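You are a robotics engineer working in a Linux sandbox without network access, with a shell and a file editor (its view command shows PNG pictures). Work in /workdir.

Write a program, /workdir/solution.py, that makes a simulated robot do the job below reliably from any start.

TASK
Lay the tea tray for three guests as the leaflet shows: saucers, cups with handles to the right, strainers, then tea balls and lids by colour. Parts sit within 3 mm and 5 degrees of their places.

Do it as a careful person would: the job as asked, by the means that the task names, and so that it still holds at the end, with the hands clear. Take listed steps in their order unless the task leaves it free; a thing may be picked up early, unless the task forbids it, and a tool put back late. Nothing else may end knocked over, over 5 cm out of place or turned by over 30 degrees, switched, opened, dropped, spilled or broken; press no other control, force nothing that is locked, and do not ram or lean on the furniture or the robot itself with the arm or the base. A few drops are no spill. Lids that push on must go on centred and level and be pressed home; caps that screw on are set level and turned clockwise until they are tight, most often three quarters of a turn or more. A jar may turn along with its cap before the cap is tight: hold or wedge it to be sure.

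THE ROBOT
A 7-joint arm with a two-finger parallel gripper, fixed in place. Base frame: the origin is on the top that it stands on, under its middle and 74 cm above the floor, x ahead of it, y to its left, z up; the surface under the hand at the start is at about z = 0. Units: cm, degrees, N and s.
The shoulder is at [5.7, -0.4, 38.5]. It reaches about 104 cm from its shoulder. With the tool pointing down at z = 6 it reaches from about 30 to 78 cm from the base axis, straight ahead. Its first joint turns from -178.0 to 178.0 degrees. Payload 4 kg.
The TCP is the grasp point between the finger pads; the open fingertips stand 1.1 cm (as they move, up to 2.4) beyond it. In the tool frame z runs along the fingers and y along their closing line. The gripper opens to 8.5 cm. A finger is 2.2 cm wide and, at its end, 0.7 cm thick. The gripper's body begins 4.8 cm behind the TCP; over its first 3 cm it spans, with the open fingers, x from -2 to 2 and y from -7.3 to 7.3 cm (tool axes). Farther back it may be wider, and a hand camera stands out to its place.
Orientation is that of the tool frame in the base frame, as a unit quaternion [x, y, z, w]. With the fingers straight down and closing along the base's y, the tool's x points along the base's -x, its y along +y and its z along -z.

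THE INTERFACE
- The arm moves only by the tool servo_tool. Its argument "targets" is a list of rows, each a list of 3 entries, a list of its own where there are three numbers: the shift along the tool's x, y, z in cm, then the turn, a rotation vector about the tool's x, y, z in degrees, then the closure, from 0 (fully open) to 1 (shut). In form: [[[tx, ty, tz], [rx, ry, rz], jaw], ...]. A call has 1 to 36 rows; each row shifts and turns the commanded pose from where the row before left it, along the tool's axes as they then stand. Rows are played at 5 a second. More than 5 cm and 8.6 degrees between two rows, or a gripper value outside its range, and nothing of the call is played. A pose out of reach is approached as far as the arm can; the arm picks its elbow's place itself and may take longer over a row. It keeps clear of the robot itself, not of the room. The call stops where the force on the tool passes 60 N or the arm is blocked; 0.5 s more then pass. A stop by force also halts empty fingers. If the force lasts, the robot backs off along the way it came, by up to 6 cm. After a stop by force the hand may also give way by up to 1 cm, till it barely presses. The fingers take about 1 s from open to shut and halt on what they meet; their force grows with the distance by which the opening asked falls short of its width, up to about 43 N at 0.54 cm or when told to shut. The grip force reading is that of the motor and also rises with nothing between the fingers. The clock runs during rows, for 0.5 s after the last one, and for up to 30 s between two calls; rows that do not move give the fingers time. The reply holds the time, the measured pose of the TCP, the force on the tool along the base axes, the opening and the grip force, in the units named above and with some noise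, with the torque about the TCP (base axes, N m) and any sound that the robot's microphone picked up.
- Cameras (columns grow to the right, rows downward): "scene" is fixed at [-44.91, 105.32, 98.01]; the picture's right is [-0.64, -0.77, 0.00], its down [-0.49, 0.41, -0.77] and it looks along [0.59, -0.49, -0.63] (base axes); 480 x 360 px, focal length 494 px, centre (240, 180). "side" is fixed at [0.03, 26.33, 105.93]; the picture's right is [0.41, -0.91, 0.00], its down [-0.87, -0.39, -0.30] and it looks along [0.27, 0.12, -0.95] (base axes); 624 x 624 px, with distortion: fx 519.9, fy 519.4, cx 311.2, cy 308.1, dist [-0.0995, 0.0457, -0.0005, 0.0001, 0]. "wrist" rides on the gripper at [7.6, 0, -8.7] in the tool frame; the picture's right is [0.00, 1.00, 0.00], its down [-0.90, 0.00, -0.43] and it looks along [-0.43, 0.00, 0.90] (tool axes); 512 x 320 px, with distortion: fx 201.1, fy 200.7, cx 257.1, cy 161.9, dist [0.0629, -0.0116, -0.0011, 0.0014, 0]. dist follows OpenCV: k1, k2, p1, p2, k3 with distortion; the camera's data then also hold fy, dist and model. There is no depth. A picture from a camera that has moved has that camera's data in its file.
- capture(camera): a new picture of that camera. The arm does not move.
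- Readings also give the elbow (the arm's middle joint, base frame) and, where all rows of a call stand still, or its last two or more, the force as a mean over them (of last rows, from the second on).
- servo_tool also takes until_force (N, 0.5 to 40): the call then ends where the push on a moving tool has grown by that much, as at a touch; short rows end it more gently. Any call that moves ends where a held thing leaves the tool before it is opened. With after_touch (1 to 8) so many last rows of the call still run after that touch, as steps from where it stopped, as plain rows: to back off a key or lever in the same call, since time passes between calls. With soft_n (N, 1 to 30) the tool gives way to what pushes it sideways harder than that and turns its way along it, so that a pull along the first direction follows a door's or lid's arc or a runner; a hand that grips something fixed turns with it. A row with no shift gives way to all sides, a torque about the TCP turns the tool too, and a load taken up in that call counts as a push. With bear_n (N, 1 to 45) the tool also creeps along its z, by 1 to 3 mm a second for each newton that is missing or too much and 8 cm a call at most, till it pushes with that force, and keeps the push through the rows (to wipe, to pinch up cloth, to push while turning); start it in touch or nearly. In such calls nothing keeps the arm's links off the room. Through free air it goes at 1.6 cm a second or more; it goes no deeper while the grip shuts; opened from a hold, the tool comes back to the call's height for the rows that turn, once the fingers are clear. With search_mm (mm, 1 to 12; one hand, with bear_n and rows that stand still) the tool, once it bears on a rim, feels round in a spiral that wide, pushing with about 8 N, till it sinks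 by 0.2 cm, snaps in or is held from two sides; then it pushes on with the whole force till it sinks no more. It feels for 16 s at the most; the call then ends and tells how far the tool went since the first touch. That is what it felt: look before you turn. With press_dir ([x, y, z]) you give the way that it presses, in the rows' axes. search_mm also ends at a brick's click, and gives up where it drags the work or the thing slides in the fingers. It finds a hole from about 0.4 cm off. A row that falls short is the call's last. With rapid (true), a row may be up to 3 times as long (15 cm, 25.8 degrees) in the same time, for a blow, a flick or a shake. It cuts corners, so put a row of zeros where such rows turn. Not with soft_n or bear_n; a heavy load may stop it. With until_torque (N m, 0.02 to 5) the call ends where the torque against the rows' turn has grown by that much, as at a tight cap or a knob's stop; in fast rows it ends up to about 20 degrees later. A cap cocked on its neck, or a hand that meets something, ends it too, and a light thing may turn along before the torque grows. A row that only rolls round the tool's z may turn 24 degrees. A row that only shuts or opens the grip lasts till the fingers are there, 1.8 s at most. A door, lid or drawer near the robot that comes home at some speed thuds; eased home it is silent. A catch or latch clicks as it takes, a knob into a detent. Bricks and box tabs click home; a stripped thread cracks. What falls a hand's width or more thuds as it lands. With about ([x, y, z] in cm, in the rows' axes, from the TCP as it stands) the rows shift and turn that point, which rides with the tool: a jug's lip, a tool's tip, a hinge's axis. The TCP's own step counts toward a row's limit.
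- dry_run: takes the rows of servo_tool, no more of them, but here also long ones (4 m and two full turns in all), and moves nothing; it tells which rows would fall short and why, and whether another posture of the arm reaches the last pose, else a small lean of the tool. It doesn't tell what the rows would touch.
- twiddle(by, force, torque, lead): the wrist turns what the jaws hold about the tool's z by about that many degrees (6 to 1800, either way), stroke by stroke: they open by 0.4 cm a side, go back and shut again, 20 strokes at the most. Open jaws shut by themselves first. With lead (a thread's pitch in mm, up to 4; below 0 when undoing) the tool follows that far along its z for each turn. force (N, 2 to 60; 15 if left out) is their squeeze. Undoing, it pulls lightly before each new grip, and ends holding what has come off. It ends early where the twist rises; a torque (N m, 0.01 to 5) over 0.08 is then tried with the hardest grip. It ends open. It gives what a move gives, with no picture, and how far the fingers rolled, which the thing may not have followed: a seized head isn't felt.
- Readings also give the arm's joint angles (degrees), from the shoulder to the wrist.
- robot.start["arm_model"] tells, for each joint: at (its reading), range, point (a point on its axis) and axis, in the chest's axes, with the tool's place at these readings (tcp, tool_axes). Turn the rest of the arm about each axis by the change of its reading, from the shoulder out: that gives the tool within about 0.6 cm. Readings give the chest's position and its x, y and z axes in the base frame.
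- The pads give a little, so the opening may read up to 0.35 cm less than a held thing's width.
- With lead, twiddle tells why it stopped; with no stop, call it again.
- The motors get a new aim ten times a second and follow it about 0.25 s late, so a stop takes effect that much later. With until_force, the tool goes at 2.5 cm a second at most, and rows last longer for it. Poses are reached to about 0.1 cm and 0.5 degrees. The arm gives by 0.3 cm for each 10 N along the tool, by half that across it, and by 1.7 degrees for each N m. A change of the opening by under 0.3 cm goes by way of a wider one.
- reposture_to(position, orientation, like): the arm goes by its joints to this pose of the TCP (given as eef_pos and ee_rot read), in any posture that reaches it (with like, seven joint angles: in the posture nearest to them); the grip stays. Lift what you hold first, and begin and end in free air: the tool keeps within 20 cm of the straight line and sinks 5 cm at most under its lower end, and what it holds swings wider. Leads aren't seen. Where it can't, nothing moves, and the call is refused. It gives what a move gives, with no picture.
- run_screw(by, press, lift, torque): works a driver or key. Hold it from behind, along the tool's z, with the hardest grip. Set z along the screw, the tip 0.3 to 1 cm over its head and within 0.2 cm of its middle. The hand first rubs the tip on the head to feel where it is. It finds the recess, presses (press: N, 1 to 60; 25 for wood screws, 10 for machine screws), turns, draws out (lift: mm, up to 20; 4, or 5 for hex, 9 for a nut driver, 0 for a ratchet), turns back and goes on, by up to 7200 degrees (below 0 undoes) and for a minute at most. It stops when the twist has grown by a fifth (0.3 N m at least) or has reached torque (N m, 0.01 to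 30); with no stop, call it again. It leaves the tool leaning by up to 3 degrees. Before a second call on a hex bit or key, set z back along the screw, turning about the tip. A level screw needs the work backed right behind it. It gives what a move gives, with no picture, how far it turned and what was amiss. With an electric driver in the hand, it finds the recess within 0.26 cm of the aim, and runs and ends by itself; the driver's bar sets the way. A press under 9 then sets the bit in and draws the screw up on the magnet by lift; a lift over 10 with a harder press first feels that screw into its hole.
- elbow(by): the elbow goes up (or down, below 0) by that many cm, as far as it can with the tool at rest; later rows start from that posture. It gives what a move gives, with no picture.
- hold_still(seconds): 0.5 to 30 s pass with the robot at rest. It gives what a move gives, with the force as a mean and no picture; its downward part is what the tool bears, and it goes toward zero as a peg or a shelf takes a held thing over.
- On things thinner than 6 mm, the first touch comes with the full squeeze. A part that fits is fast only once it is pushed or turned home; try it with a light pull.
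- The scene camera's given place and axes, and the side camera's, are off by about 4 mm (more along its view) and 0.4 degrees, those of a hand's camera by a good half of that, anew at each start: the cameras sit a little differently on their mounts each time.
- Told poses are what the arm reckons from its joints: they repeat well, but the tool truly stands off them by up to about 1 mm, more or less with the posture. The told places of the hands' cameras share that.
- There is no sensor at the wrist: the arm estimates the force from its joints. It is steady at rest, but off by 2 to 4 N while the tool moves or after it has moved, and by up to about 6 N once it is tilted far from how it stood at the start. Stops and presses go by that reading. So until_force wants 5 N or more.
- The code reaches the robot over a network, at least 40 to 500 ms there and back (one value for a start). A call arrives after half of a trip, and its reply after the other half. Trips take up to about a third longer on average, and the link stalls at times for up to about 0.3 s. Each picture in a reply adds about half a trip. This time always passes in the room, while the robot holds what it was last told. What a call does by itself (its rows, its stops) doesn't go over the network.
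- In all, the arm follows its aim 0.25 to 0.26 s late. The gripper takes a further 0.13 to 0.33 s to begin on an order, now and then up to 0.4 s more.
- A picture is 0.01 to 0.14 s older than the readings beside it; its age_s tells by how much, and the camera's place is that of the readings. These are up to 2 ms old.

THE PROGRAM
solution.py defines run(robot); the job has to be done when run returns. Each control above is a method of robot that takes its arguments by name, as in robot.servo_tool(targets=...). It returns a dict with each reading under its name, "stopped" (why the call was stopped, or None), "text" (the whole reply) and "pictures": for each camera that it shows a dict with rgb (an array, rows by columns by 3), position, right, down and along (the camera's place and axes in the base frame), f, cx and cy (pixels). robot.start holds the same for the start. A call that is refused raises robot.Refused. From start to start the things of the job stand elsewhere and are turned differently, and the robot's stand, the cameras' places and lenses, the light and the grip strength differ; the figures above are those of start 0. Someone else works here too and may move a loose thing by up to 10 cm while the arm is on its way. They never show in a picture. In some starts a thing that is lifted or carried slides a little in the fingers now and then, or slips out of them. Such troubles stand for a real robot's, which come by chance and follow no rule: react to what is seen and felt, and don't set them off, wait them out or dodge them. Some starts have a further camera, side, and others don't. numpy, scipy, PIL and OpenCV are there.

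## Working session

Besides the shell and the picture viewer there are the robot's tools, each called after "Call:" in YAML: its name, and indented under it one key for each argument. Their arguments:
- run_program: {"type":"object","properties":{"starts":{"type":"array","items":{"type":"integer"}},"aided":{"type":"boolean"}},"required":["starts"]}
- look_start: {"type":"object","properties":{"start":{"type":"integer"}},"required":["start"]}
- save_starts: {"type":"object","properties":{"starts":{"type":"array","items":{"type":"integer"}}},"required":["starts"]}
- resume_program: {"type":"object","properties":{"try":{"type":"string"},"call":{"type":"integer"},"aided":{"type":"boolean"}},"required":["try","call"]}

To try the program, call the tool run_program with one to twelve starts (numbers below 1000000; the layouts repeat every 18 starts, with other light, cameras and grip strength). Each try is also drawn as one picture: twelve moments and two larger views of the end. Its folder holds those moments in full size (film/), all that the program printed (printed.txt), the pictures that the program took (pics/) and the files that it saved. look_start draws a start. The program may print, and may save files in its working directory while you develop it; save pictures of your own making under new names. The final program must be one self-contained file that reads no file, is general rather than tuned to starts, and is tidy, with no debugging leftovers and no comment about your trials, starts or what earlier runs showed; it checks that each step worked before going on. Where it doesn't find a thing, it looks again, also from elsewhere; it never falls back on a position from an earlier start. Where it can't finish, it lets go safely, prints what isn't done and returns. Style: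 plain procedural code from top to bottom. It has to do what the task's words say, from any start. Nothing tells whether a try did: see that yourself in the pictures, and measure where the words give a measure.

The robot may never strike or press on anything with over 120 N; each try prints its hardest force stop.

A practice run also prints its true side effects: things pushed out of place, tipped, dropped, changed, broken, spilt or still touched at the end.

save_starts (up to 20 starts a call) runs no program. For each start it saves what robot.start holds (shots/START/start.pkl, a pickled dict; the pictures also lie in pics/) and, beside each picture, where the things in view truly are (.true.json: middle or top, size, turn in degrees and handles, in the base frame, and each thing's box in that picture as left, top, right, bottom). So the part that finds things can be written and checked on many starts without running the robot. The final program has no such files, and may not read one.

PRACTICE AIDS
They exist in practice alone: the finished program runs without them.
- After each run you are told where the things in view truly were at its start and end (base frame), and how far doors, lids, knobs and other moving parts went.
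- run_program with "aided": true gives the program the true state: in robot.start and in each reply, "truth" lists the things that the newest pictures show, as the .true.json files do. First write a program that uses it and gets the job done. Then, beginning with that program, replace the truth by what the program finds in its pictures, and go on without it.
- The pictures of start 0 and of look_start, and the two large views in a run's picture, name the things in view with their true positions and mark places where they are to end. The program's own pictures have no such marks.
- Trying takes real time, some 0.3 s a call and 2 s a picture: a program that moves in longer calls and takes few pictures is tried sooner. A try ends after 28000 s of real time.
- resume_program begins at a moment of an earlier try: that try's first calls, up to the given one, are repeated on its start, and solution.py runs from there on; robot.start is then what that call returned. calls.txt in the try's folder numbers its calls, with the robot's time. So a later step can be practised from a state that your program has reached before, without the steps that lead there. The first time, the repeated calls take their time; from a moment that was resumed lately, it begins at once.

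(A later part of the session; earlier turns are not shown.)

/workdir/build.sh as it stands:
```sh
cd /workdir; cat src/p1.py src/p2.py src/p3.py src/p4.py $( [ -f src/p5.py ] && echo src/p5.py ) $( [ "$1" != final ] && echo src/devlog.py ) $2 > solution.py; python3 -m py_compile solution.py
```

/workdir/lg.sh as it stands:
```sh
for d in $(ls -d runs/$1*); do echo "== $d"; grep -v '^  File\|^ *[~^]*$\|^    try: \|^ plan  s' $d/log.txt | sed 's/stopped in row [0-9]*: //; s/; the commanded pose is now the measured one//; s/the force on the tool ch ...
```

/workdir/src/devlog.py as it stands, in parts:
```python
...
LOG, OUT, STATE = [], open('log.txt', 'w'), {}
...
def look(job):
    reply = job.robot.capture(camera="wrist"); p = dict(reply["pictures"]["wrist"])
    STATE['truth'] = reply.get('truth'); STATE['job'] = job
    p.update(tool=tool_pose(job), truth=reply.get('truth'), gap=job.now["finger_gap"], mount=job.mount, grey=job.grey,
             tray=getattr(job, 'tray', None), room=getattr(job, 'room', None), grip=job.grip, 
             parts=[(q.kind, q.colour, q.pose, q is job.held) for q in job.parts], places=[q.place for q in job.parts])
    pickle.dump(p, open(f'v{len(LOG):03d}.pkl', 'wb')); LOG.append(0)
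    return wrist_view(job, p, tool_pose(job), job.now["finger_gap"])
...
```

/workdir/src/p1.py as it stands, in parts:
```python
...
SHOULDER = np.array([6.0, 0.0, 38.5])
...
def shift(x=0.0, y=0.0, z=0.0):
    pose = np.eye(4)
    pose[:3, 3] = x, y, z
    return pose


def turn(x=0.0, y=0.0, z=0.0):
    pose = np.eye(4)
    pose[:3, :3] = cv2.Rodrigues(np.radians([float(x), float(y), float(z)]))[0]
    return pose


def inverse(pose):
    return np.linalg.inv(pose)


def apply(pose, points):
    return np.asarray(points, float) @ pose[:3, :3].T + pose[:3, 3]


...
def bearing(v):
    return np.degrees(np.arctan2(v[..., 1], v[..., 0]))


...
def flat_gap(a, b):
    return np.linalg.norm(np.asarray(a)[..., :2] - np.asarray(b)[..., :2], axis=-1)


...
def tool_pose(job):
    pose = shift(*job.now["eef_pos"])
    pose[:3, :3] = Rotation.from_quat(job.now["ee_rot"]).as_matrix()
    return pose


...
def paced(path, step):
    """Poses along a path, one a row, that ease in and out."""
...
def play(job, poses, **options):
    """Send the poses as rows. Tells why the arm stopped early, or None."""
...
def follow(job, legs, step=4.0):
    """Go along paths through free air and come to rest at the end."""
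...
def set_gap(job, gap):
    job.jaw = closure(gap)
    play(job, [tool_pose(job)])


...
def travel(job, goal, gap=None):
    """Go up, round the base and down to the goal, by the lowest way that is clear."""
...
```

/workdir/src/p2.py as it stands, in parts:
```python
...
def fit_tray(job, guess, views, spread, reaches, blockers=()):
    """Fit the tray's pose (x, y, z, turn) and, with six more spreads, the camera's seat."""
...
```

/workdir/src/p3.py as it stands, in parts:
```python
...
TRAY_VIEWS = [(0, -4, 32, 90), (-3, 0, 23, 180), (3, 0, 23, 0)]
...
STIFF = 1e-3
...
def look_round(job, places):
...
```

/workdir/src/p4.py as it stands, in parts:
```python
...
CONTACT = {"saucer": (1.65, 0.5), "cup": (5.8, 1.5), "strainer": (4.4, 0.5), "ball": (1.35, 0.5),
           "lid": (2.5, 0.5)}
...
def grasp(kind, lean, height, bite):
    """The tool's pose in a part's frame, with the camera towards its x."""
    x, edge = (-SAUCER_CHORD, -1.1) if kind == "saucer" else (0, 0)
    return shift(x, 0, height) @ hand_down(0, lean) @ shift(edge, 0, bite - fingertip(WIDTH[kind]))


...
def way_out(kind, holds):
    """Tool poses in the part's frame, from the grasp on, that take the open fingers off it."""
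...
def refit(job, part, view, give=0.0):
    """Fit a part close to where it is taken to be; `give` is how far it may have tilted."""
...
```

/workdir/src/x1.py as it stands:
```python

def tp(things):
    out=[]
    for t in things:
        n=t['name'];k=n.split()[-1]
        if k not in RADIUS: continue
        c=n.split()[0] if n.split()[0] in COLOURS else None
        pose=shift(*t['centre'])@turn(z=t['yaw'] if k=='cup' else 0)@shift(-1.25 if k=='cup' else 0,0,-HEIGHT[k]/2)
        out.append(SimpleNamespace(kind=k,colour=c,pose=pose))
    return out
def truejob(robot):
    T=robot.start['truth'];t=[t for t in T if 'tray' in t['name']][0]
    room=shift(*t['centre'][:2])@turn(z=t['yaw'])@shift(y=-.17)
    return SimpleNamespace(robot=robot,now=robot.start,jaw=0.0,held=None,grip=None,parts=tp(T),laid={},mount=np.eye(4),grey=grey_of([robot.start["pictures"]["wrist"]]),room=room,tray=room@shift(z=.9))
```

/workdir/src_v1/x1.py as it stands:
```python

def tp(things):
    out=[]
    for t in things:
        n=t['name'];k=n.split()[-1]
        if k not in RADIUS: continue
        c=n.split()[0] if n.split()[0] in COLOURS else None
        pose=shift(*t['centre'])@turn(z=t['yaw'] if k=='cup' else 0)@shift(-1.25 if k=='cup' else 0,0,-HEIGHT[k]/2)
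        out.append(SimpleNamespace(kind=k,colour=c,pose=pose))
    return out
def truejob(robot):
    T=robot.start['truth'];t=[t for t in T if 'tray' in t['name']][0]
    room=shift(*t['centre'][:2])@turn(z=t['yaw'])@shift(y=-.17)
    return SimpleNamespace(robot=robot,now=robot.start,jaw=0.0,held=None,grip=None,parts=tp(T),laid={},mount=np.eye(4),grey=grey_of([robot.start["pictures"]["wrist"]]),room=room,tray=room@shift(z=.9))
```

Call:
run_program:
  starts: [0,1,3,7]
  aided: true

```text
start 0: the program ran to its end; ended at 320 s after 150 calls; force stops 0; side effects: none; picture: runs/013_start0/film.png
truly, at the start (base frame, cm): bamboo tea tray middle [37.8, 40.0, 2.4], turned -90.0 degrees; saucer middle [41.8, 75.0, 1.9], turned -90.0 degrees; yellow tea cup middle [31.2, 2.2, 4.5], turned -109.0 degrees; tea strainer middle [29.7, 17.8, 3.2], turned -173.0 degrees; yellow tea ball middle [17.1, 61.4, 2.2], turned -47.0 degrees; yellow cup lid middle [13.5, 39.0, 1.8], turned -24.0 degrees; saucer middle [29.3, 75.0, 1.9], turned -90.0 degrees; red tea cup middle [42.3, 16.2, 4.5], turned -90.0 degrees; tea strainer middle [22.3, 19.0, 3.2], turned -90.0 degrees; red tea ball middle [22.4, 63.3, 2.2], turned 118.0 degrees; red cup lid middle [26.3, 27.2, 2.6], turned -88.0 degrees; saucer middle [40.3, 63.5, 1.9], turned -90.0 degrees; green tea cup middle [55.8, 11.8, 3.6], turned 30.0 degrees; tea strainer middle [21.3, 9.5, 3.2], turned -90.0 degrees; green tea ball middle [29.5, 67.6, 2.2], turned -74.0 degrees; green cup lid middle [22.8, 50.0, 2.6], turned -90.0 degrees
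truly, at the end (base frame, cm): bamboo tea tray middle [37.8, 40.0, 2.4], turned -90.0 degrees; saucer middle [46.3, 83.7, 1.1], turned -54.0 degrees; yellow tea cup middle [31.2, 2.2, 4.5], turned -109.0 degrees; tea strainer middle [29.7, 17.8, 3.2], turned -173.0 degrees; yellow tea ball middle [17.1, 61.4, 2.2], turned -47.0 degrees; yellow cup lid middle [13.5, 39.0, 1.8], turned -24.0 degrees; saucer middle [37.6, 40.1, 2.5], turned -161.0 degrees; red tea cup middle [42.3, 16.2, 4.5], turned -90.0 degrees; tea strainer middle [22.3, 19.0, 3.2], turned -90.0 degrees; red tea ball middle [22.4, 63.3, 2.2], turned 118.0 degrees; red cup lid middle [26.3, 27.2, 2.6], turned -88.0 degrees; saucer middle [37.6, 50.4, 2.5], turned -179.0 degrees; green tea cup middle [55.8, 11.8, 3.6], turned 30.0 degrees; tea strainer middle [21.3, 9.5, 3.2], turned -90.0 degrees; green tea ball middle [29.5, 67.6, 2.2], turned -74.0 degrees; green cup lid middle [22.8, 50.0, 2.6], turned -90.0 degrees
Looking again: the saucer is not in the fingers.
Looking again: stopped in row 3: the held thing left the tool; the commanded pose is now the measured one.
Looking again: stopped in row 3: the held thing left the tool; the commanded pose is now the measured one.
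Looking again: stopped in row 3: the held thing left the tool; the commanded pose is now the measured one.
Looking again: stopped in row 4: the held thing left the tool; the commanded pose is now the measured one.
Looking again: the hand cannot get at the saucer.
Looking again: the hand cannot get at the saucer.
Looking again: the hand cannot get at the saucer.
Looking again: the hand cannot get at the saucer.
Looking again: the hand cannot get at the saucer.
Stopped: the saucer could not be laid.

start 1: the program ran to its end; ended at 1381 s after 497 calls; force stops 0; side effects: none; picture: runs/013_start1/film.png
truly, at the start (base frame, cm): bamboo tea tray middle [37.8, 40.0, 2.4], turned -90.0 degrees; saucer middle [41.8, 75.0, 1.9], turned -90.0 degrees; yellow tea cup middle [31.1, 4.4, 4.5], turned -6.0 degrees; tea strainer middle [31.1, 18.8, 3.2], turned 171.0 degrees; yellow tea ball middle [11.6, 52.7, 1.3], turned 172.0 degrees; yellow cup lid middle [12.6, 41.1, 1.7], turned 69.0 degrees; saucer middle [29.3, 75.0, 1.9], turned -90.0 degrees; red tea cup middle [42.3, 16.2, 4.5], turned -90.0 degrees; tea strainer middle [22.3, 19.0, 3.2], turned -90.0 degrees; red tea ball middle [11.4, 68.5, 1.3], turned -87.0 degrees; red cup lid middle [14.1, 28.8, 2.2], turned 7.0 degrees; saucer middle [40.3, 63.5, 1.9], turned -90.0 degrees; green tea cup middle [44.0, -0.4, 4.5], turned -23.0 degrees; tea strainer middle [21.3, 9.5, 3.2], turned -90.0 degrees; green tea ball middle [25.7, 61.6, 2.2], turned 101.0 degrees; green cup lid middle [22.8, 50.0, 2.6], turned -90.0 degrees
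truly, at the end (base frame, cm): bamboo tea tray middle [37.8, 40.0, 2.4], turned -90.0 degrees; saucer middle [37.6, 29.7, 2.5], turned -148.0 degrees; yellow tea cup middle [37.6, 49.0, 5.9], turned -88.0 degrees; tea strainer middle [25.9, 27.7, 3.2], turned 12.0 degrees; yellow tea ball middle [11.6, 52.7, 1.3], turned 172.0 degrees; yellow cup lid middle [12.6, 41.1, 1.7], turned 69.0 degrees; saucer middle [37.6, 40.1, 2.5], turned -162.0 degrees; red tea cup middle [37.6, 38.8, 5.9], turned -88.0 degrees; tea strainer middle [37.5, 50.3, 8.1], turned -81.0 degrees; red tea ball middle [11.4, 68.5, 1.3], turned -87.0 degrees; red cup lid middle [14.1, 28.8, 2.2], turned 7.0 degrees; saucer middle [37.6, 50.4, 2.5], turned -162.0 degrees; green tea cup middle [37.5, 28.4, 5.9], turned -88.0 degrees; tea strainer middle [37.7, 40.2, 8.1], turned -98.0 degrees; green tea ball middle [25.7, 61.6, 2.2], turned 101.0 degrees; green cup lid middle [22.8, 50.0, 2.6], turned -90.0 degrees
Looking again: the tray is not where it was.
Looking again: the tray is not where it was.
Looking again: stopped in row 11: the held thing left the tool; the commanded pose is now the measured one.
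Looking again: the strainer is not where it was.
Looking again: the strainer is not where it was.
Looking again: no cup is to be seen.
Looking again: the saucer is not where it was.
Looking again: no cup is to be seen.
Looking again: the yellow cup is not where it was.
Looking again: the yellow cup is not where it was.
Looking again: the yellow cup is not where it was.
Looking again: the yellow cup is not where it was.
Looking again: the yellow cup is not where it was.
Stopped: the cup could not be laid.

start 3: the program ran to its end; ended at 356 s after 208 calls; force stops 0; side effects: none; picture: runs/013_start3/film.png
truly, at the start (base frame, cm): bamboo tea tray middle [37.8, 40.0, 2.4], turned -90.0 degrees; saucer middle [41.8, 75.0, 1.9], turned -90.0 degrees; yellow tea cup middle [30.9, 1.1, 4.5], turned -74.0 degrees; tea strainer middle [32.3, 12.0, 3.2], turned 133.0 degrees; yellow tea ball middle [16.2, 58.4, 2.2], turned -178.0 degrees; yellow cup lid middle [8.2, 50.3, 1.7], turned -105.0 degrees; saucer middle [31.0, 75.4, 1.9], turned 83.0 degrees; red tea cup middle [42.3, 16.2, 4.5], turned -90.0 degrees; tea strainer middle [22.3, 19.0, 3.2], turned -90.0 degrees; red tea ball middle [18.9, 63.3, 2.2], turned 81.0 degrees; red cup lid middle [22.5, 32.4, 2.6], turned 175.0 degrees; saucer middle [40.3, 63.5, 1.9], turned -90.0 degrees; green tea cup middle [46.8, 5.5, 4.5], turned 138.0 degrees; tea strainer middle [21.3, 9.5, 3.2], turned -90.0 degrees; green tea ball middle [25.6, 64.8, 2.2], turned 95.0 degrees; green cup lid middle [22.8, 48.4, 2.6], turned -120.0 degrees
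truly, at the end (base frame, cm): bamboo tea tray middle [37.8, 40.0, 2.4], turned -90.0 degrees; saucer middle [37.5, 40.1, 2.5], turned -161.0 degrees; yellow tea cup middle [30.9, 1.1, 4.5], turned -74.0 degrees; tea strainer middle [32.3, 12.0, 3.2], turned 133.0 degrees; yellow tea ball middle [16.2, 58.4, 2.2], turned -178.0 degrees; yellow cup lid middle [8.2, 50.3, 1.7], turned -105.0 degrees; saucer middle [37.6, 86.2, 1.0], turned 100.0 degrees; red tea cup middle [42.3, 16.2, 4.5], turned -90.0 degrees; tea strainer middle [22.3, 19.0, 3.2], turned -90.0 degrees; red tea ball middle [18.9, 63.3, 2.2], turned 81.0 degrees; red cup lid middle [22.5, 32.4, 2.6], turned 175.0 degrees; saucer middle [37.5, 50.4, 2.5], turned -131.0 degrees; green tea cup middle [46.8, 5.5, 4.5], turned 138.0 degrees; tea strainer middle [21.3, 9.5, 3.2], turned -90.0 degrees; green tea ball middle [25.6, 64.8, 2.2], turned 95.0 degrees; green cup lid middle [22.8, 48.4, 2.6], turned -120.0 degrees
Looking again: stopped in row 6: the held thing left the tool; the commanded pose is now the measured one.
Looking again: stopped in row 6: the held thing left the tool; the commanded pose is now the measured one.
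Looking again: stopped in row 6: the held thing left the tool; the commanded pose is now the measured one.
Looking again: stopped in row 6: the held thing left the tool; the commanded pose is now the measured one.
Looking again: stopped in row 6: the held thing left the tool; the commanded pose is now the measured one.
Looking again: stopped in row 1: the held thing left the tool; the commanded pose is now the measured one.
Looking again: stopped in row 3: the held thing left the tool; the commanded pose is now the measured one.
Looking again: stopped in row 4: the held thing left the tool; the commanded pose is now the measured one.
Looking again: stopped in row 3: the held thing left the tool; the commanded pose is now the measured one.
Looking again: the hand cannot get at the saucer.
Looking again: the hand cannot get at the saucer.
Looking again: the hand cannot get at the saucer.
Looking again: the hand cannot get at the saucer.
Looking again: the hand cannot get at the saucer.
Looking again: the hand cannot get at the saucer.
Stopped: the saucer could not be laid.

start 7: the program ran to its end; ended at 322 s after 170 calls; force stops 0; side effects: guest saucer0 is still touched; picture: runs/013_start7/film.png
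truly, at the start (base frame, cm): bamboo tea tray middle [37.8, 40.0, 2.4], turned -90.0 degrees; saucer middle [41.8, 75.0, 1.9], turned -90.0 degrees; yellow tea cup middle [31.3, 5.2, 4.5], turned -90.0 degrees; tea strainer middle [32.3, 17.5, 3.2], turned -90.0 degrees; yellow tea ball middle [11.6, 57.1, 1.3], turned -137.0 degrees; yellow cup lid middle [12.1, 33.4, 1.7], turned 33.0 degrees; saucer middle [29.3, 75.0, 1.9], turned -90.0 degrees; red tea cup middle [42.3, 16.2, 4.5], turned -90.0 degrees; tea strainer middle [22.3, 19.0, 3.2], turned -90.0 degrees; red tea ball middle [18.6, 63.7, 2.2], turned -134.0 degrees; red cup lid middle [26.4, 27.3, 2.6], turned 14.0 degrees; saucer middle [40.3, 63.5, 1.9], turned -90.0 degrees; green tea cup middle [45.5, -4.0, 3.8], turned -32.0 degrees; tea strainer middle [22.9, 10.7, 3.2], turned -21.0 degrees; green tea ball middle [28.3, 63.5, 2.4], turned -90.0 degrees; green cup lid middle [14.5, 44.7, 2.3], turned -83.0 degrees
truly, at the end (base frame, cm): bamboo tea tray middle [37.8, 40.0, 2.4], turned -90.0 degrees; saucer middle [27.9, 29.9, 20.7], turned -40.0 degrees; yellow tea cup middle [31.3, 5.2, 4.5], turned -90.0 degrees; tea strainer middle [32.3, 17.5, 3.2], turned -90.0 degrees; yellow tea ball middle [11.6, 57.1, 1.3], turned -137.0 degrees; yellow cup lid middle [12.1, 33.4, 1.7], turned 33.0 degrees; saucer middle [37.5, 40.1, 2.5], turned -158.0 degrees; red tea cup middle [42.3, 16.2, 4.5], turned -90.0 degrees; tea strainer middle [22.3, 19.0, 3.2], turned -90.0 degrees; red tea ball middle [18.6, 63.7, 2.2], turned -134.0 degrees; red cup lid middle [26.4, 27.3, 2.6], turned 14.0 degrees; saucer middle [37.5, 50.4, 2.5], turned -160.0 degrees; green tea cup middle [45.5, -4.0, 3.8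], turned -33.0 degrees; tea strainer middle [22.9, 10.7, 3.2], turned -21.0 degrees; green tea ball middle [28.3, 63.5, 2.4], turned -90.0 degrees; green cup lid middle [14.4, 44.7, 2.3], turned -83.0 degrees
Looking again: the saucer is not in the fingers.
Looking again: the saucer is not in the fingers.
Looking again: stopped in row 3: the held thing left the tool; the commanded pose is now the measured one.
Looking again: the saucer is not in the fingers.
Looking again: stopped in row 4: the held thing left the tool; the commanded pose is now the measured one.
Looking again: the tray is not where it was.
Looking again: the tray is not where it was.
Looking again: the tray is not where it was.
Looking again: the tray is not where it was.
Looking again: the tray is not where it was.
Looking again: the tray is not where it was.
Stopped: the saucer could not be laid.
```

```bash
cd /workdir; for s in 0 3 7; do sh lg.sh 013_start$s | cut -c1-150 | grep -v "cannot get at\|^ASIDE" | awk 'NR<=52' | tail -n 42; done
```

```text
!! take: the held thing left the tool
!! see_held: the saucer is not in the fingers
 review lost [' saucer', ' saucer'] v16
 found [(' saucer', [43.3, 69.3, 0.9], 'err [0.1 0.01 0. ] tilt 0.0/0'), (' saucer', [42.4, 77.9, 0.9], 'err [0.09 0. 0. ] tilt 0.0/0')] v16
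HOVER saucer [29.4 75.1 0.9] polar [ 73. 76. 3. -1. -0. -10.] t 104.2
 refit saucer v17 s0.99/1.00 d [-0.01 -0.05 0.11] err [0.11 0.01 0.11] tilt 0.0/0
!! take: the held thing left the tool
!! see_held: the saucer is not in the fingers
 review lost [' saucer'] v20
 found [(' saucer', [30.5, 78.4, 0.9], 'err [0.12 0.06 0. ] tilt 0.0/0')] v20
HOVER saucer [43.3 69.3 0.9] polar [ 62. 76. 3. -2. -0. -10.] t 131.0
 refit saucer v21 s0.96/1.00 d [-0.02 -0.03 0.1 ] err [ 0.08 -0.02 0.1 ] tilt 0.0/0
 held v22 s0.99/0.98 d [ 0.01 0.09 -0.02] [ 0.1 -0.1 0. ] err [ 0.08 -0.06 0.16] tilt 0.3/0 gap 8.29 41.8
 held v23 s0.91/1.00 d [ 0.04 -0.08 0.07] [-0.1 0.1 -0. ] err [0.04 0.02 0.11] tilt 0.0/0 gap 8.29 42.4
 tray [37.69 39.99 0.9 ] -89.63
 held v24 s0.99/1.00 d [-0.01 -0.03 0. ] [-0.1 -0.2 -0. ] err [0.04 0.07 0.14] tilt 0.2/0 gap 8.29 42.5
 touch 0.08 [0.2, 0.8, -0.2] [ 60. 58. 4. -60. -9. -5.]
 refit saucer v25 s1.00/1.00 d [0.02 0.01 0.14] err [0.09 0.04 0.14] tilt 0.4/0
 INPLACE saucer [0.06 0.06 0.14] tilt 0.4 
HOVER saucer [30.5 78.4 0.9] polar [ 73. 79. 3. -1. -0. -20.] t 164.7
 refit saucer v26 s0.99/1.00 d [ 0.01 -0.06 0.09] err [ 0.12 -0.01 0.09] tilt 0.0/0
 held v27 s0.99/0.97 d [-0.02 0.18 0.02] [-0. 0.1 -0. ] err [ 0.11 -0. 0.06] tilt 0.1/0 gap 8.32 42.0
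 held v28 s0.99/0.99 d [ 0.07 -0.13 -0.02] [-0.1 0.1 -0. ] err [-0. 0.04 0.15] tilt 0.3/0 gap 8.32 42.4
 tray [37.61 40.02 0.9 ] -89.62
 held v29 s0.99/1.00 d [ 0. -0.03 0.01] [-0.1 -0.2 -0. ] err [0.05 0.06 0.15] tilt 0.4/0 gap 8.32 41.6
 touch 0.08 [-0.1, -0.1, -1.1] [ 54. 49. 4. -54. -16. -12.]
 refit saucer v30 s1.00/1.00 d [0.03 0. 0.13] err [ 0.03 -0. 0.13] tilt 0.6/0
 INPLACE saucer [0.03 0.08 0.13] tilt 0.6 
HOVER saucer [42.4 77.9 0.9] polar [ 65. 83. 3. 1. 1. -30.] t 200.1
 refit saucer v31 s0.99/1.00 d [-0.01 -0.05 0.11] err [ 0.08 -0.05 0.11] tilt 0.0/0
!! take: the held thing left the tool
!! see_held: the saucer is not in the fingers
 review lost [' saucer'] v34
 found [(' saucer', [44.3, 80.7, 0.9], 'err [0.08 0.03 0. ] tilt 0.0/0')] v34
HOVER saucer [44.3 80.7 0.9] polar [ 65. 87. 3. 1. 1. -30.] t 227.4
 refit saucer v35 s0.99/1.00 d [-0.03 -0.06 0.09] err [ 0.05 -0.02 0.09] tilt 0.0/0
!! take: the held thing left the tool
!! see_held: the saucer is not in the fingers
 review lost [' saucer'] v38
 found [(' saucer', [46.4, 83.8, 0.0], 'err [ 0.06 0.13 -0.1 ] tilt 0.0/3')] v38
 review lost [] v40
 found [] v40
!! take: the held thing left the tool
!! see_held: the saucer is not in the fingers
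 review lost [' saucer'] v15
 found [(' saucer', [41.8, 66.5, 0.9], 'err [0.11 0.01 0. ] tilt 0.0/0')] v15
HOVER saucer [41.8 66.5 0.9] polar [ 62. 73. 3. -2. -0. -10.] t 84.8
 refit saucer v16 s0.95/1.00 d [0.03 0.02 0.05] err [0.14 0.03 0.05] tilt 0.0/0
!! take: the held thing left the tool
!! see_held: the saucer is not in the fingers
 review lost [' saucer'] v19
 found [(' saucer', [45.0, 67.7, 0.9], 'err [0.08 0.01 0. ] tilt 0.0/0')] v19
HOVER saucer [45. 67.7 0.9] polar [ 60. 76. 3. -0. -0. -10.] t 107.3
 refit saucer v20 s0.89/1.00 d [0.06 0. 0.03] err [0.14 0.01 0.03] tilt 0.0/0
 held v21 s0.90/0.98 d [-0.02 0.11 -0.05] [-0. -0.1 -0. ] err [ 0.17 -0.08 0.05] tilt 0.2/0 gap 8.29 20.9
 held v22 s0.92/0.99 d [ 0.06 -0.12 0.01] [-0. 0.1 -0. ] err [ 0.17 -0. 0.08] tilt 0.5/1 gap 8.29 21.1
 tray [37.73 39.97 0.9 ] -89.65
 held v23 s0.99/1.00 d [0.02 0.01 0. ] [-0. -0.1 -0. ] err [ 0.14 -0.01 0.08] tilt 0.2/0 gap 8.29 20.5
 touch 0.04 [-0.2, -1.6, -0.7] [ 60. 58. 4. -60. -9. -5.]
 refit saucer v24 s1.00/1.00 d [-0.04 -0.01 0.03] err [0.13 0.01 0.03] tilt 0.1/0
 INPLACE saucer [-0.04 0.04 0.03] tilt 0.1 
HOVER saucer [31.2 75.4 0.9] polar [ 72. 77. 3. 0. 0. -10.] t 134.4
 refit saucer v25 s1.00/1.00 d [0.03 0.01 0.05] err [ 0.2 -0.02 0.05] tilt 0.0/0
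!! take: the held thing left the tool
!! see_held: the saucer is not in the fingers
 review lost [' saucer'] v28
 found [(' saucer', [31.5, 75.7, 0.9], 'err [ 0.11 -0.02 0. ] tilt 0.0/0')] v28
HOVER saucer [31.5 75.7 0.9] polar [ 71. 77. 3. 1. 0. -10.] t 155.7
 refit saucer v29 s0.99/1.00 d [0.07 0.01 0.05] err [ 0.18 -0.01 0.05] tilt 0.0/0
!! take: the held thing left the tool
!! see_held: the saucer is not in the fingers
 review lost [' saucer'] v32
 found [(' saucer', [33.0, 75.8, 0.9], 'err [ 0.08 -0.05 0. ] tilt 0.0/0')] v32
HOVER saucer [33. 75.8 0.9] polar [ 70. 78. 3. 2. 1. -20.] t 177.4
 refit saucer v33 s0.99/1.00 d [0.03 0.02 0.05] err [ 0.11 -0.03 0.05] tilt 0.0/0
!! take: the held thing left the tool
!! see_held: the saucer is not in the fingers
 review lost [' saucer'] v36
 found [(' saucer', [34.4, 79.2, 0.9], 'err [ 0.12 -0.03 0. ] tilt 0.0/0')] v36
HOVER saucer [42. 74.9 0.9] polar [ 64. 81. 3. 14. 5. -19.] t 197.5
 refit saucer v37 s0.97/1.00 d [0.23 0.04 0.05] err [ 0.19 -0.02 0.05] tilt 0.0/0
!! take: the held thing left the tool
!! see_held: the saucer is not in the fingers
 review lost [' saucer'] v40
!! see_held: the saucer is not in the fingers
!! see_held: the saucer is not in the fingers
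 review lost [' saucer', ' saucer'] v17
 found [(' saucer', [41.8, 66.5, 0.9], 'err [ 0.15 -0.01 0. ] tilt 0.0/0'), (' saucer', [42.2, 76.1, 0.9], 'err [ 0.19 -0. 0. ] tilt 0.0/0')] v17
HOVER saucer [41.8 66.5 0.9] polar [ 62. 73. 3. -2. -0. -10.] t 91.8
 refit saucer v18 s0.99/1.00 d [ 0.03 -0.02 0.06] err [ 0.18 -0.03 0.06] tilt 0.0/0
!! take: the held thing left the tool
!! see_held: the saucer is not in the fingers
 review lost [' saucer', ' saucer'] v21
 found [(' saucer', [43.6, 69.1, 0.9], 'err [0.12 0.02 0. ] tilt 0.0/0'), (' saucer', [42.3, 77.7, 0.9], 'err [ 0.16 -0.03 0. ] tilt 0.0/0')] v21
HOVER saucer [29.5 75. 0.9] polar [ 73. 76. 3. -1. -0. -10.] t 115.8
 refit saucer v22 s0.99/1.00 d [ 0.07 -0.01 0.06] err [0.22 0.02 0.06] tilt 0.0/0
!! see_held: the saucer is not in the fingers
!! see_held: the saucer is not in the fingers
 review lost [' saucer'] v26
 found [(' saucer', [30.6, 78.1, 0.9], 'err [0.17 0.05 0. ] tilt 0.0/0')] v26
HOVER saucer [43.6 69.1 0.9] polar [ 61. 76. 3. -1. -0. -10.] t 140.0
 refit saucer v27 s0.97/1.00 d [ 0.08 -0. 0.07] err [0.19 0.01 0.07] tilt 0.0/0
 held v28 s0.98/0.97 d [0. 0.19 0.03] [ 0.1 -0.4 0. ] err [ 0.23 -0.02 0.07] tilt 0.4/0 gap 8.28 40.0
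 held v29 s0.99/0.99 d [ 0. -0.16 -0.01] [-0. 0.2 -0. ] err [ 0.18 -0.02 0.06] tilt 0.2/0 gap 8.28 40.2
 tray [37.71 40.04 0.9 ] -89.7
 held v30 s0.98/1.00 d [ 0.03 -0.03 0.01] [-0. 0.1 -0. ] err [ 0.14 -0.03 0.02] tilt 0.2/0 gap 8.28 39.2
 touch 0.06 [-1.8, -0.6, 2.7] [ 60. 58. 4. -60. -9. -6.]
 refit saucer v31 s1.00/1.00 d [-0.01 -0.05 0.06] err [0.19 0.03 0.06] tilt 0.2/0
 INPLACE saucer [ 0.04 -0.01 0.06] tilt 0.2 
HOVER saucer [30.6 78.1 0.9] polar [ 73. 79. 3. -1. -0. -20.] t 169.8
 refit saucer v32 s1.00/1.00 d [ 0.05 -0.01 0.04] err [0.23 0.04 0.04] tilt 0.0/0
 held v33 s0.99/0.97 d [0.15 0.19 0.03] [ 0. -0. 0.] err [ 0.25 -0.01 0.05] tilt 0.1/0 gap 8.24 40.0
 held v34 s1.00/0.99 d [ 0.01 -0.15 0.01] [-0. 0.2 -0. ] err [ 0.12 -0.01 0.01] tilt 0.5/0 gap 8.24 40.0
 tray [37.64 40.03 0.9 ] -89.59
 held v35 s0.98/0.99 d [ 0.03 -0. 0. ] [-0.1 -0.2 -0. ] err [ 0.16 -0.01 0.12] tilt 0.4/0 gap 8.24 40.1
 touch 0.06 [-0.1, 0.1, 2.4] [ 54. 49. 4. -54. -16. -12.]
 refit saucer v36 s1.00/1.00 d [-0.05 0.05 0.04] err [0.13 0.03 0.04] tilt 0.4/0
 INPLACE saucer [-0.01 0.1 0.04] tilt 0.4 
HOVER saucer [42.3 77.7 0.9] polar [ 65. 83. 3. 1. 1. -30.] t 201.1
 refit saucer v37 s1.00/1.00 d [0.1 0.01 0.05] err [ 0.25 -0.02 0.05] tilt 0.0/0
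!! take: the held thing left the tool
!! see_held: the saucer is not in the fingers
 review lost [' saucer'] v40
 found [(' saucer', [44.3, 80.5, 0.9], 'err [ 0.13 -0.05 0. ] tilt 0.0/0')] v40
HOVER saucer [44.3 80.5 0.9] polar [ 64. 86. 3. 2. 1. -30.] t 224.9
 refit saucer v41 s1.00/1.00 d [ 0.05 -0. 0.04] err [ 0.18 -0.05 0.05] tilt 0.0/0
```

```bash
cd /workdir && sh lg.sh 013_start1 | cut -c1-150 | head -24; sed -i 's/colour=c,pose=pose))/colour=c,pose=pose,place=None))/' src/x1.py; cat > src/x2.py <<'E'
def tsaucer(part):
    return min([t for t in STATE['truth'] if t['name']=='saucer'],key=lambda t:flat_gap(t['centre'],part.pose[:3,3]))
def run(robot):
    job=truejob(robot)
    part=min([p for p in job.parts if p.kind=='saucer'],key=lambda p:np.hypot(*p.pose[:2,3]))
    base=bearing(part.pose[:3,3]-SHOULDER)
    for k in range(20):
        side=base+(k//2)*4+(-100 if k%2 else 80)
        hold=turn(z=side)@grasp('saucer',0,*CONTACT['saucer'])
        travel(job,part.pose@way_out('saucer',hold)[-1],8.5)
        v=look(job);t=tsaucer(part);part.pose=shift(*t['centre'][:2],part.pose[2,3]);part.pose=refit(job,part,v).pose;part.pose[2,3]=t['centre'][2]-1
        way=part.pose@way_out('saucer',hold)[::-1]
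        st=play(job,paced([tool_pose(job),*way[:3]],0.5)+paced(way[2:],0.2)+[way[3]])
        set_gap(job,7.9);g=[(job.now['finger_gap'],job.now['grip_force'])]
        for i in range(3):
            play(job,[tool_pose(job)]);g.append((job.now['finger_gap'],job.now['grip_force']))
        print('rel',round((side-t['yaw'])%360),'err',(inverse(turn(z=side))[:2,:2]@(part.pose[:2,3]-t['centre'][:2])),' '.join('%.2f/%.0f'%x for x in g))
        set_gap(job,8.5);follow(job,[way[::-1]],1.5)
E
cat src/x1.py src/x2.py > /tmp/x.py; sh build.sh dev /tmp/x.py
```

```text
== runs/013_start1
survey [-0.05 0.3 -0.29] [-0.01 0.31 -0.03] [37.4 40.17 0.9 ] []
HOVER saucer [40.1 63.6 0.9] polar [61. 70. 3. 11. -0. -0.] t 41.3
 refit saucer v8 s0.99/1.00 d [ 0.03 -0.09 0.1 ] err [-0.18 0.05 0.1 ] tilt 0.0/0
 held v9 s0.99/0.97 d [ 0.03 -0.15 -0.05] [ 0.2 -0.3 -0. ] err [-0.2 0.03 0.07] tilt 0.5/0 gap 8.26 21.7
 held v10 s0.99/0.97 d [-0.16 0.13 0.08] [-0.1 0. -0. ] err [-0.22 0.1 0.15] tilt 0.0/0 gap 8.26 22.2
 tray [37.36 40.1 0.9 ] -89.85
 held v11 s0.99/0.98 d [-0.02 -0.05 -0.02] [-0. -0.2 -0. ] err [-0.29 0.15 0.07] tilt 0.2/0 gap 8.26 21.9
 touch 0.08 [1.3, 1.5, -0.3] [ 60. 58. 4. -60. -0. -0.]
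 refit saucer v12 s0.99/1.00 d [ 0.03 -0.03 0.12] err [-0.24 0.04 0.12] tilt 0.1/0
 INPLACE saucer [ 0.03 -0.06 0.12] tilt 0.1 
HOVER saucer [29.1 75.1 0.9] polar [ 73. 76. 3. -1. -0. -10.] t 84.5
 refit saucer v13 s0.99/1.00 d [ 0.03 -0.08 0.1 ] err [-0.2 0.03 0.1 ] tilt 0.0/0
 held v14 s1.00/0.98 d [-0.02 -0.15 0.02] [ 0.2 -0.1 0. ] err [-0.22 0.03 0.08] tilt 0.2/0 gap 8.29 22.0
 held v15 s0.99/0.99 d [-0.2 0.11 0. ] [-0.1 -0. -0. ] err [-0.21 0.04 0.05] tilt 0.1/0 gap 8.29 22.0
 tray [37.28 40.12 0.9 ] -89.7
 held v16 s0.99/0.98 d [-0. -0.01 -0.09] [-0.1 -0.2 -0. ] err [-0.25 0.1 0.07] tilt 0.1/0 gap 8.29 22.7
 touch 0.11 [1.0, 0.3, -0.1] [ 54. 49. 4. -54. -9. -6.]
 refit saucer v17 s0.99/1.00 d [0.03 0.01 0.12] err [-0.27 0.13 0.12] tilt 0.5/0
 INPLACE saucer [0.04 0. 0.12] tilt 0.5 
HOVER saucer [41.5 75.1 0.9] polar [ 65. 80. 3. 1. 0. -20.] t 121.1
 refit saucer v18 s0.99/1.00 d [ 0.03 -0.01 0.11] err [-0.23 0.06 0.11] tilt 0.0/0
 held v19 s1.00/0.96 d [ 0.62 -0.1 0.25] [0. 0.1 0. ] err [-0.13 0.05 0.07] tilt 0.2/1 gap 7.71 21.0
 held v20 s0.92/0.96 d [-0.05 0.35 -0.03] [-0.1 0. -0. ] err [-0.18 0.17 0.05] tilt 0.1/1 gap 7.71 21.8
```

Call:
run_program:
  starts: [2]
  aided: true

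```text
start 2: the program ran to its end; ended at 422 s after 181 calls; force stops 0; side effects: none; picture: runs/014_start2/film.png
truly, at the start (base frame, cm): bamboo tea tray middle [55.0, 1.6, 2.4], turned -135.0 degrees; saucer middle [82.6, 23.5, 1.9], turned -135.0 degrees; yellow tea cup middle [24.4, -19.5, 4.5], turned -3.0 degrees; tea strainer middle [36.7, -11.5, 3.2], turned -73.0 degrees; yellow tea ball middle [52.3, 32.7, 1.3], turned 67.0 degrees; yellow cup lid middle [47.9, 11.5, 2.6], turned -179.0 degrees; saucer middle [73.8, 32.3, 1.9], turned -135.0 degrees; red tea cup middle [41.4, -21.6, 4.5], turned 137.0 degrees; tea strainer middle [29.2, -2.3, 3.2], turned -135.0 degrees; red tea ball middle [62.3, 37.8, 2.2], turned 136.0 degrees; red cup lid middle [34.2, 7.9, 2.6], turned 82.0 degrees; saucer middle [73.4, 16.4, 1.9], turned -135.0 degrees; green tea cup middle [41.0, -36.7, 3.7], turned -133.0 degrees; tea strainer middle [21.8, -8.3, 3.2], turned -135.0 degrees; green tea ball middle [64.9, 24.9, 2.4], turned -135.0 degrees; green cup lid middle [53.7, 19.1, 2.6], turned 112.0 degrees
truly, at the end (base frame, cm): bamboo tea tray middle [55.0, 1.6, 2.4], turned -135.0 degrees; saucer middle [82.6, 23.5, 1.9], turned -135.0 degrees; yellow tea cup middle [24.4, -19.5, 4.5], turned -3.0 degrees; tea strainer middle [36.7, -11.5, 3.2], turned -73.0 degrees; yellow tea ball middle [52.3, 32.7, 1.3], turned 67.0 degrees; yellow cup lid middle [47.9, 11.5, 2.6], turned -179.0 degrees; saucer middle [73.8, 32.3, 1.9], turned -135.0 degrees; red tea cup middle [41.4, -21.6, 4.5], turned 137.0 degrees; tea strainer middle [29.2, -2.3, 3.2], turned -135.0 degrees; red tea ball middle [62.3, 37.7, 2.2], turned 136.0 degrees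; red cup lid middle [34.2, 7.9, 2.6], turned 82.0 degrees; saucer middle [76.3, 15.6, 1.9], turned -109.0 degrees; green tea cup middle [41.0, -36.7, 3.7], turned -133.0 degrees; tea strainer middle [21.8, -8.3, 3.2], turned -135.0 degrees; green tea ball middle [64.9, 24.9, 2.4], turned -135.0 degrees; green cup lid middle [53.7, 19.1, 2.6], turned 112.0 degrees
rel 229 err [ 0.25 -0.09] 8.35/21 8.35/21 8.35/21 8.35/21
rel 51 err [0.08 0.18] 8.09/10 8.09/10 8.09/10 8.09/10
rel 238 err [ 0.2  -0.06] 8.09/14 8.09/13 8.09/13 8.09/12
rel 56 err [0.03 0.17] 8.21/16 8.21/15 8.21/15 8.21/15
rel 241 err [ 0.27 -0.07] 8.35/22 8.35/21 8.35/21 8.35/21
rel 61 err [0.07 0.18] 8.11/11 8.11/11 8.11/11 8.11/11
rel 242 err [ 0.22 -0.07] 8.35/21 8.35/20 8.35/21 8.35/20
rel 62 err [0.14 0.19] 8.04/11 8.04/10 8.04/10 8.04/10
rel 243 err [ 0.26 -0.07] 8.35/20 8.35/20 8.35/20 8.35/20
rel 63 err [0.13 0.23] 8.09/11 8.09/11 8.09/11 8.09/11
rel 243 err [ 0.22 -0.12] 8.33/20 8.33/20 8.33/20 8.33/20
rel 63 err [0.08 0.26] 8.09/12 8.09/11 8.09/11 8.09/10
rel 242 err [ 0.16 -0.1 ] 8.40/22 8.40/22 8.40/21 8.40/21
rel 62 err [0.15 0.21] 8.11/13 8.11/13 8.11/14 8.11/13
rel 242 err [ 0.16 -0.08] 8.35/20 8.35/20 8.35/20 8.35/20
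rel 61 err [0.13 0.2 ] 8.16/16 8.11/14 8.11/14 8.11/14
rel 241 err [ 0.15 -0.07] 8.40/27 8.40/26 8.40/27 8.40/27
rel 61 err [0.14 0.17] 8.11/14 8.11/14 8.11/14 8.11/14
rel 242 err [ 0.18 -0.15] 8.33/20 8.33/20 8.33/20 8.33/20
rel 63 err [0.15 0.22] 8.09/10 8.09/9 8.09/10 8.09/10
```

```bash
cd /workdir && cat > src/x2.py <<'E'
def tsaucer(part):
    return min([t for t in STATE['truth'] if t['name']=='saucer'],key=lambda t:flat_gap(t['centre'],part.pose[:3,3]))
def run(robot):
    job=truejob(robot)
    views=look_round(job,TRAY_VIEWS);found = fit_tray(job, job.tray, views, [2, 2, STIFF, 3] + [0.3] * 3 + [0.4] * 3, (6, 4, 3, 2, 2));job.mount=found.mount
    part=min([p for p in job.parts if p.kind=='saucer'],key=lambda p:np.hypot(*p.pose[:2,3]))
    base=bearing(part.pose[:3,3]-SHOULDER);home=part.pose[:3,3].copy()
    for k in range(24):
        side=base+(k*7)%30-15+(-95 if k%2 else 85);lean=10*(k//2%2)
        hold=turn(z=side)@grasp('saucer',lean,*CONTACT['saucer'])
        travel(job,part.pose@way_out('saucer',hold)[-1],8.5)
        v=look(job);t=tsaucer(part);part.pose=shift(*t['centre'][:2],part.pose[2,3]);part.pose=refit(job,part,v).pose;part.pose[2,3]=t['centre'][2]-1
        way=part.pose@way_out('saucer',hold)[::-1]
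        st=play(job,paced([tool_pose(job),*way[:3]],0.5)+paced(way[2:],0.2)+[way[3]])
        set_gap(job,6.9);g=[(job.now['finger_gap'],job.now['grip_force'])]
        for z in (0,0,0.5,0):
            play(job,[shift(z=z)@tool_pose(job)]);g.append((job.now['finger_gap'],job.now['grip_force']))
        STATE['truth']=job.robot.capture(camera='wrist')['truth'];t2=tsaucer(part)
        loc=apply(inverse(part.pose@turn(z=side)),t2['centre'])-apply(inverse(part.pose@turn(z=side)),t['centre'])
        print(lean,'rel',round((side-t['yaw'])%360),round((side-t2['yaw'])%360),loc.round(1),t2['tilt'],' '.join('%.2f/%.0f'%x for x in g))
        play(job,[way[3]]*2)
        set_gap(job,8.5);follow(job,[way[::-1]],1.5)
        part.pose=shift(*t2['centre'][:2],part.pose[2,3])
E
cat src/x1.py src/x2.py > /tmp/x.py; sh build.sh dev /tmp/x.py
```

```text
(no output)
```

Call:
run_program:
  starts: [2,20]
  aided: true

```text
start 2: the program crashed; ended at 580 s after 282 calls; force stops 0; side effects: none; picture: runs/015_start2/film.png
truly, at the start (base frame, cm): bamboo tea tray middle [55.0, 1.6, 2.4], turned -135.0 degrees; saucer middle [82.6, 23.5, 1.9], turned -135.0 degrees; yellow tea cup middle [24.4, -19.5, 4.5], turned -3.0 degrees; tea strainer middle [36.7, -11.5, 3.2], turned -73.0 degrees; yellow tea ball middle [52.3, 32.7, 1.3], turned 67.0 degrees; yellow cup lid middle [47.9, 11.5, 2.6], turned -179.0 degrees; saucer middle [73.8, 32.3, 1.9], turned -135.0 degrees; red tea cup middle [41.4, -21.6, 4.5], turned 137.0 degrees; tea strainer middle [29.2, -2.3, 3.2], turned -135.0 degrees; red tea ball middle [62.3, 37.8, 2.2], turned 136.0 degrees; red cup lid middle [34.2, 7.9, 2.6], turned 82.0 degrees; saucer middle [73.4, 16.4, 1.9],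 turned -135.0 degrees; green tea cup middle [41.0, -36.7, 3.7], turned -133.0 degrees; tea strainer middle [21.8, -8.3, 3.2], turned -135.0 degrees; green tea ball middle [64.9, 24.9, 2.4], turned -135.0 degrees; green cup lid middle [53.7, 19.1, 2.6], turned 112.0 degrees
truly, at the end (base frame, cm): bamboo tea tray middle [55.0, 1.6, 2.4], turned -135.0 degrees; saucer middle [82.2, 26.4, 1.9], turned -80.0 degrees; yellow tea cup middle [24.4, -19.5, 4.5], turned -3.0 degrees; tea strainer middle [36.7, -11.5, 3.2], turned -73.0 degrees; yellow tea ball middle [52.3, 32.7, 1.3], turned 67.0 degrees; yellow cup lid middle [47.9, 11.5, 2.6], turned -179.0 degrees; saucer middle [70.7, 36.4, 1.9], turned -134.0 degrees; red tea cup middle [41.4, -21.6, 4.5], turned 137.0 degrees; tea strainer middle [29.2, -2.3, 3.2], turned -135.0 degrees; red tea ball middle [62.3, 37.7, 2.2], turned 136.0 degrees; red cup lid middle [34.2, 7.9, 2.6], turned 82.0 degrees; saucer middle [77.3, 15.0, 1.9], turned -97.0 degrees; green tea cup middle [41.0, -36.7, 3.7], turned -133.0 degrees; tea strainer middle [21.8, -8.3, 3.2], turned -135.0 degrees; green tea ball middle [64.9, 24.9, 2.4], turned -135.0 degrees; green cup lid middle [53.7, 19.1, 2.6], turned 112.0 degrees
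0 rel 219 215 [ 1.5 -0.1  0. ] 0 6.67/1 6.89/0 6.89/0 6.89/0 6.89/0
0 rel 42 35 [1.5 0.1 0. ] 0 6.84/0 6.84/0 6.84/0 6.84/0 6.84/0
10 rel 222 214 [ 1.4 -0.1  0. ] 0 6.84/0 6.84/0 6.84/0 6.84/0 6.84/0
10 rel 41 39 [1.2 0.2 0. ] 1 6.84/0 6.84/0 6.84/0 6.84/0 6.84/0
0 rel 227 226 [ 0.1 -0.1  0.4] 0 8.23/35 8.23/35 8.23/35 8.23/35 8.23/34
0 rel 23 23 [-0.   0.   0.4] 0 8.21/35 8.21/34 8.21/35 8.21/35 8.21/34
10 rel 210 214 [ 1.1 -0.1  0.2] 0 7.37/20 7.37/20 7.37/20 7.37/20 7.37/20
10 rel 42 34 [0.9 0.2 0.3] 0 7.37/20 7.37/20 7.37/20 7.37/20 7.37/20
0 rel 221 213 [ 1.3 -0.2  0. ] 0 6.84/0 6.84/0 6.84/0 6.84/0 6.84/0
0 rel 10 8 [ 1.3 -0.   0. ] 0 6.67/0 6.89/0 6.89/0 6.89/0 6.89/0
10 rel 195 191 [ 1.1 -0.1  0.3] 0 7.32/20 7.32/19 7.32/20 7.32/20 7.32/20
10 rel 18 6 [1.2 0.1 0. ] 0 6.84/0 6.84/0 6.84/0 6.84/0 6.84/0
0 rel 194 192 [ 0.9 -0.1  0.2] 1 7.37/20 7.37/20 7.37/21 7.37/20 7.37/20
0 rel 349 349 [0.9 0.1 0.2] 0 7.32/20 7.32/20 7.32/20 7.32/20 7.32/20
10 rel 176 177 [ 0.1 -0.1  0.4] 0 8.28/35 8.28/35 8.28/35 8.28/35 8.28/34
10 rel 4 17 [1.6 0.3 0. ] 0 6.84/0 6.89/0 6.89/0 6.89/0 6.89/0
0 rel 204 204 [ 0.1 -0.1  0.4] 0 8.21/35 8.21/35 8.21/35 8.21/35 8.21/35
0 rel 31 29 [ 1.3 -0.   0. ] 0 6.84/0 6.84/1 6.84/0 6.84/0 6.84/0
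10 rel 186 192 [ 1.1 -0.1  0.2] 0 7.32/20 7.32/20 7.32/20 7.32/19 7.32/20
10 rel 18 15 [1.2 0.1 0. ] 0 6.84/0 6.84/0 6.84/0 6.84/0 6.84/0
0 rel 202 202 [ 0.1 -0.1  0.4] 0 8.28/35 8.28/35 8.28/35 8.28/34 8.28/36
0 rel 28 34 [1.1 0.2 0.3] 1 7.37/20 7.37/20 7.37/21 7.37/20 7.32/19
10 rel 190 186 [ 1.4 -0.2  0. ] 1 6.84/0 6.84/0 6.84/0 6.84/0 6.84/0
Traceback (most recent call last):
  File "solution.py", line 1391, in run
    travel(job,part.pose@way_out('saucer',hold)[-1],8.5)
    ~~~~~~^^^^^^^^^^^^^^^^^^^^^^^^^^^^^^^^^^^^^^^^^^^^^^
  File "solution.py", line 1328, in new
    try: r = old(*a, **k)
             ~~~^^^^^^^^^
  File "solution.py", line 335, in travel
    raise Trouble("there is no clear way for the hand")
<run_path>.Trouble: there is no clear way for the hand

start 20: the program ran to its end; ended at 602 s after 294 calls; force stops 0; side effects: none; picture: runs/015_start20/film.png
truly, at the start (base frame, cm): bamboo tea tray middle [55.0, 1.6, 2.4], turned -135.0 degrees; saucer middle [82.6, 23.5, 1.9], turned -135.0 degrees; yellow tea cup middle [24.4, -19.5, 4.5], turned -3.0 degrees; tea strainer middle [36.7, -11.5, 3.2], turned -73.0 degrees; yellow tea ball middle [52.3, 32.7, 1.3], turned 67.0 degrees; yellow cup lid middle [47.9, 11.5, 2.6], turned -179.0 degrees; saucer middle [73.8, 32.3, 1.9], turned -135.0 degrees; red tea cup middle [41.4, -21.6, 4.5], turned 137.0 degrees; tea strainer middle [29.2, -2.3, 3.2], turned -135.0 degrees; red tea ball middle [62.3, 37.8, 2.2], turned 136.0 degrees; red cup lid middle [34.2, 7.9, 2.6], turned 82.0 degrees; saucer middle [73.4, 16.4, 1.9], turned -135.0 degrees; green tea cup middle [41.0, -36.7, 3.7], turned -133.0 degrees; tea strainer middle [21.8, -8.3, 3.2], turned -135.0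 degrees; green tea ball middle [64.9, 24.9, 2.4], turned -135.0 degrees; green cup lid middle [53.7, 19.1, 2.6], turned 112.0 degrees
truly, at the end (base frame, cm): bamboo tea tray middle [54.0, -0.1, 2.4], turned -137.0 degrees; saucer middle [80.0, 26.2, 1.9], turned -122.0 degrees; yellow tea cup middle [24.4, -19.5, 4.5], turned -3.0 degrees; tea strainer middle [36.7, -11.5, 3.2], turned -73.0 degrees; yellow tea ball middle [52.3, 32.7, 1.3], turned 67.0 degrees; yellow cup lid middle [47.9, 11.5, 2.6], turned -179.0 degrees; saucer middle [73.8, 32.3, 1.9], turned -135.0 degrees; red tea cup middle [41.4, -21.6, 4.5], turned 137.0 degrees; tea strainer middle [29.2, -2.3, 3.2], turned -135.0 degrees; red tea ball middle [62.3, 37.8, 2.2], turned 136.0 degrees; red cup lid middle [34.2, 7.9, 2.6], turned 82.0 degrees; saucer middle [71.6, 15.3, 1.9], turned -29.0 degrees; green tea cup middle [41.0, -36.7, 3.7], turned -133.0 degrees; tea strainer middle [21.8, -8.3, 3.2], turned -135.0 degrees; green tea ball middle [64.9, 24.9, 2.4], turned -135.0 degrees; green cup lid middle [53.7, 19.1, 2.6], turned 112.0 degrees
0 rel 219 214 [1.  0.1 0.1] 4 7.51/21 7.51/21 7.51/21 7.40/16 7.40/16
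0 rel 40 34 [ 0.8 -0.1  0.1] 3 7.55/22 7.55/21 7.55/21 7.44/18 7.44/17
10 rel 221 214 [0.9 0.3 0.1] 3 7.44/18 7.44/18 7.44/18 7.40/16 7.40/16
10 rel 41 34 [ 0.8 -0.2  0.1] 4 7.47/18 7.47/19 7.47/19 7.36/16 7.36/15
0 rel 221 221 [-0.   0.2  0.4] 0 8.29/34 8.29/35 8.29/34 8.29/34 8.29/34
0 rel 18 12 [ 0.8 -0.1  0.1] 4 7.51/20 7.51/21 7.51/20 7.40/17 7.40/17
10 rel 199 192 [0.9 0.2 0.1] 4 7.47/18 7.47/18 7.47/18 7.40/16 7.40/16
10 rel 18 12 [ 0.9 -0.1  0.4] 0 7.36/19 7.36/19 7.36/19 7.33/18 7.33/17
0 rel 198 198 [0.  0.1 0.5] 0 8.29/35 8.29/35 8.29/35 8.29/35 8.29/35
0 rel 354 349 [ 0.9 -0.1  0.1] 4 7.51/21 7.51/21 7.51/21 7.40/17 7.36/16
10 rel 176 169 [1.1 0.2 0.1] 0 7.70/29 7.62/28 7.62/28 7.36/19 7.36/18
10 rel 356 349 [ 0.8 -0.1  0.1] 4 7.58/21 7.58/21 7.58/21 7.36/15 7.36/16
0 rel 176 175 [0.1 0.2 0.3] 0 8.29/35 8.29/35 8.29/35 8.29/35 8.29/35
0 rel 327 326 [ 0.8 -0.   0.2] 5 7.47/20 7.47/19 7.47/19 7.36/16 7.36/16
10 rel 154 146 [1.  0.2 0.1] 4 7.44/17 7.44/18 7.44/18 7.40/16 7.40/15
10 rel 333 327 [ 0.9 -0.2  0.1] 4 7.55/22 7.55/21 7.55/22 7.40/17 7.40/16
0 rel 154 154 [0.  0.1 0.4] 0 8.32/35 8.32/35 8.32/34 8.32/35 8.32/34
0 rel 341 349 [ 0.8 -0.1  0.1] 4 7.55/22 7.55/22 7.55/22 7.40/17 7.40/16
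10 rel 146 146 [0.9 0.2 0.1] 4 7.47/18 7.47/18 7.47/19 7.40/16 7.40/16
10 rel 334 326 [ 0.8 -0.1  0.1] 4 7.51/20 7.51/20 7.51/20 7.40/16 7.40/16
0 rel 154 146 [1.  0.2 0.1] 3 7.51/21 7.51/21 7.51/21 7.40/18 7.40/17
0 rel 333 327 [ 0.8 -0.2  0.1] 4 7.55/22 7.55/22 7.55/22 7.40/16 7.36/16
10 rel 124 124 [0.9 0.  0.1] 4 7.51/21 7.51/20 7.51/20 7.40/16 7.40/16
10 rel 311 304 [ 0.8 -0.1  0.1] 4 7.44/17 7.44/17 7.44/17 7.40/16 7.36/16
```

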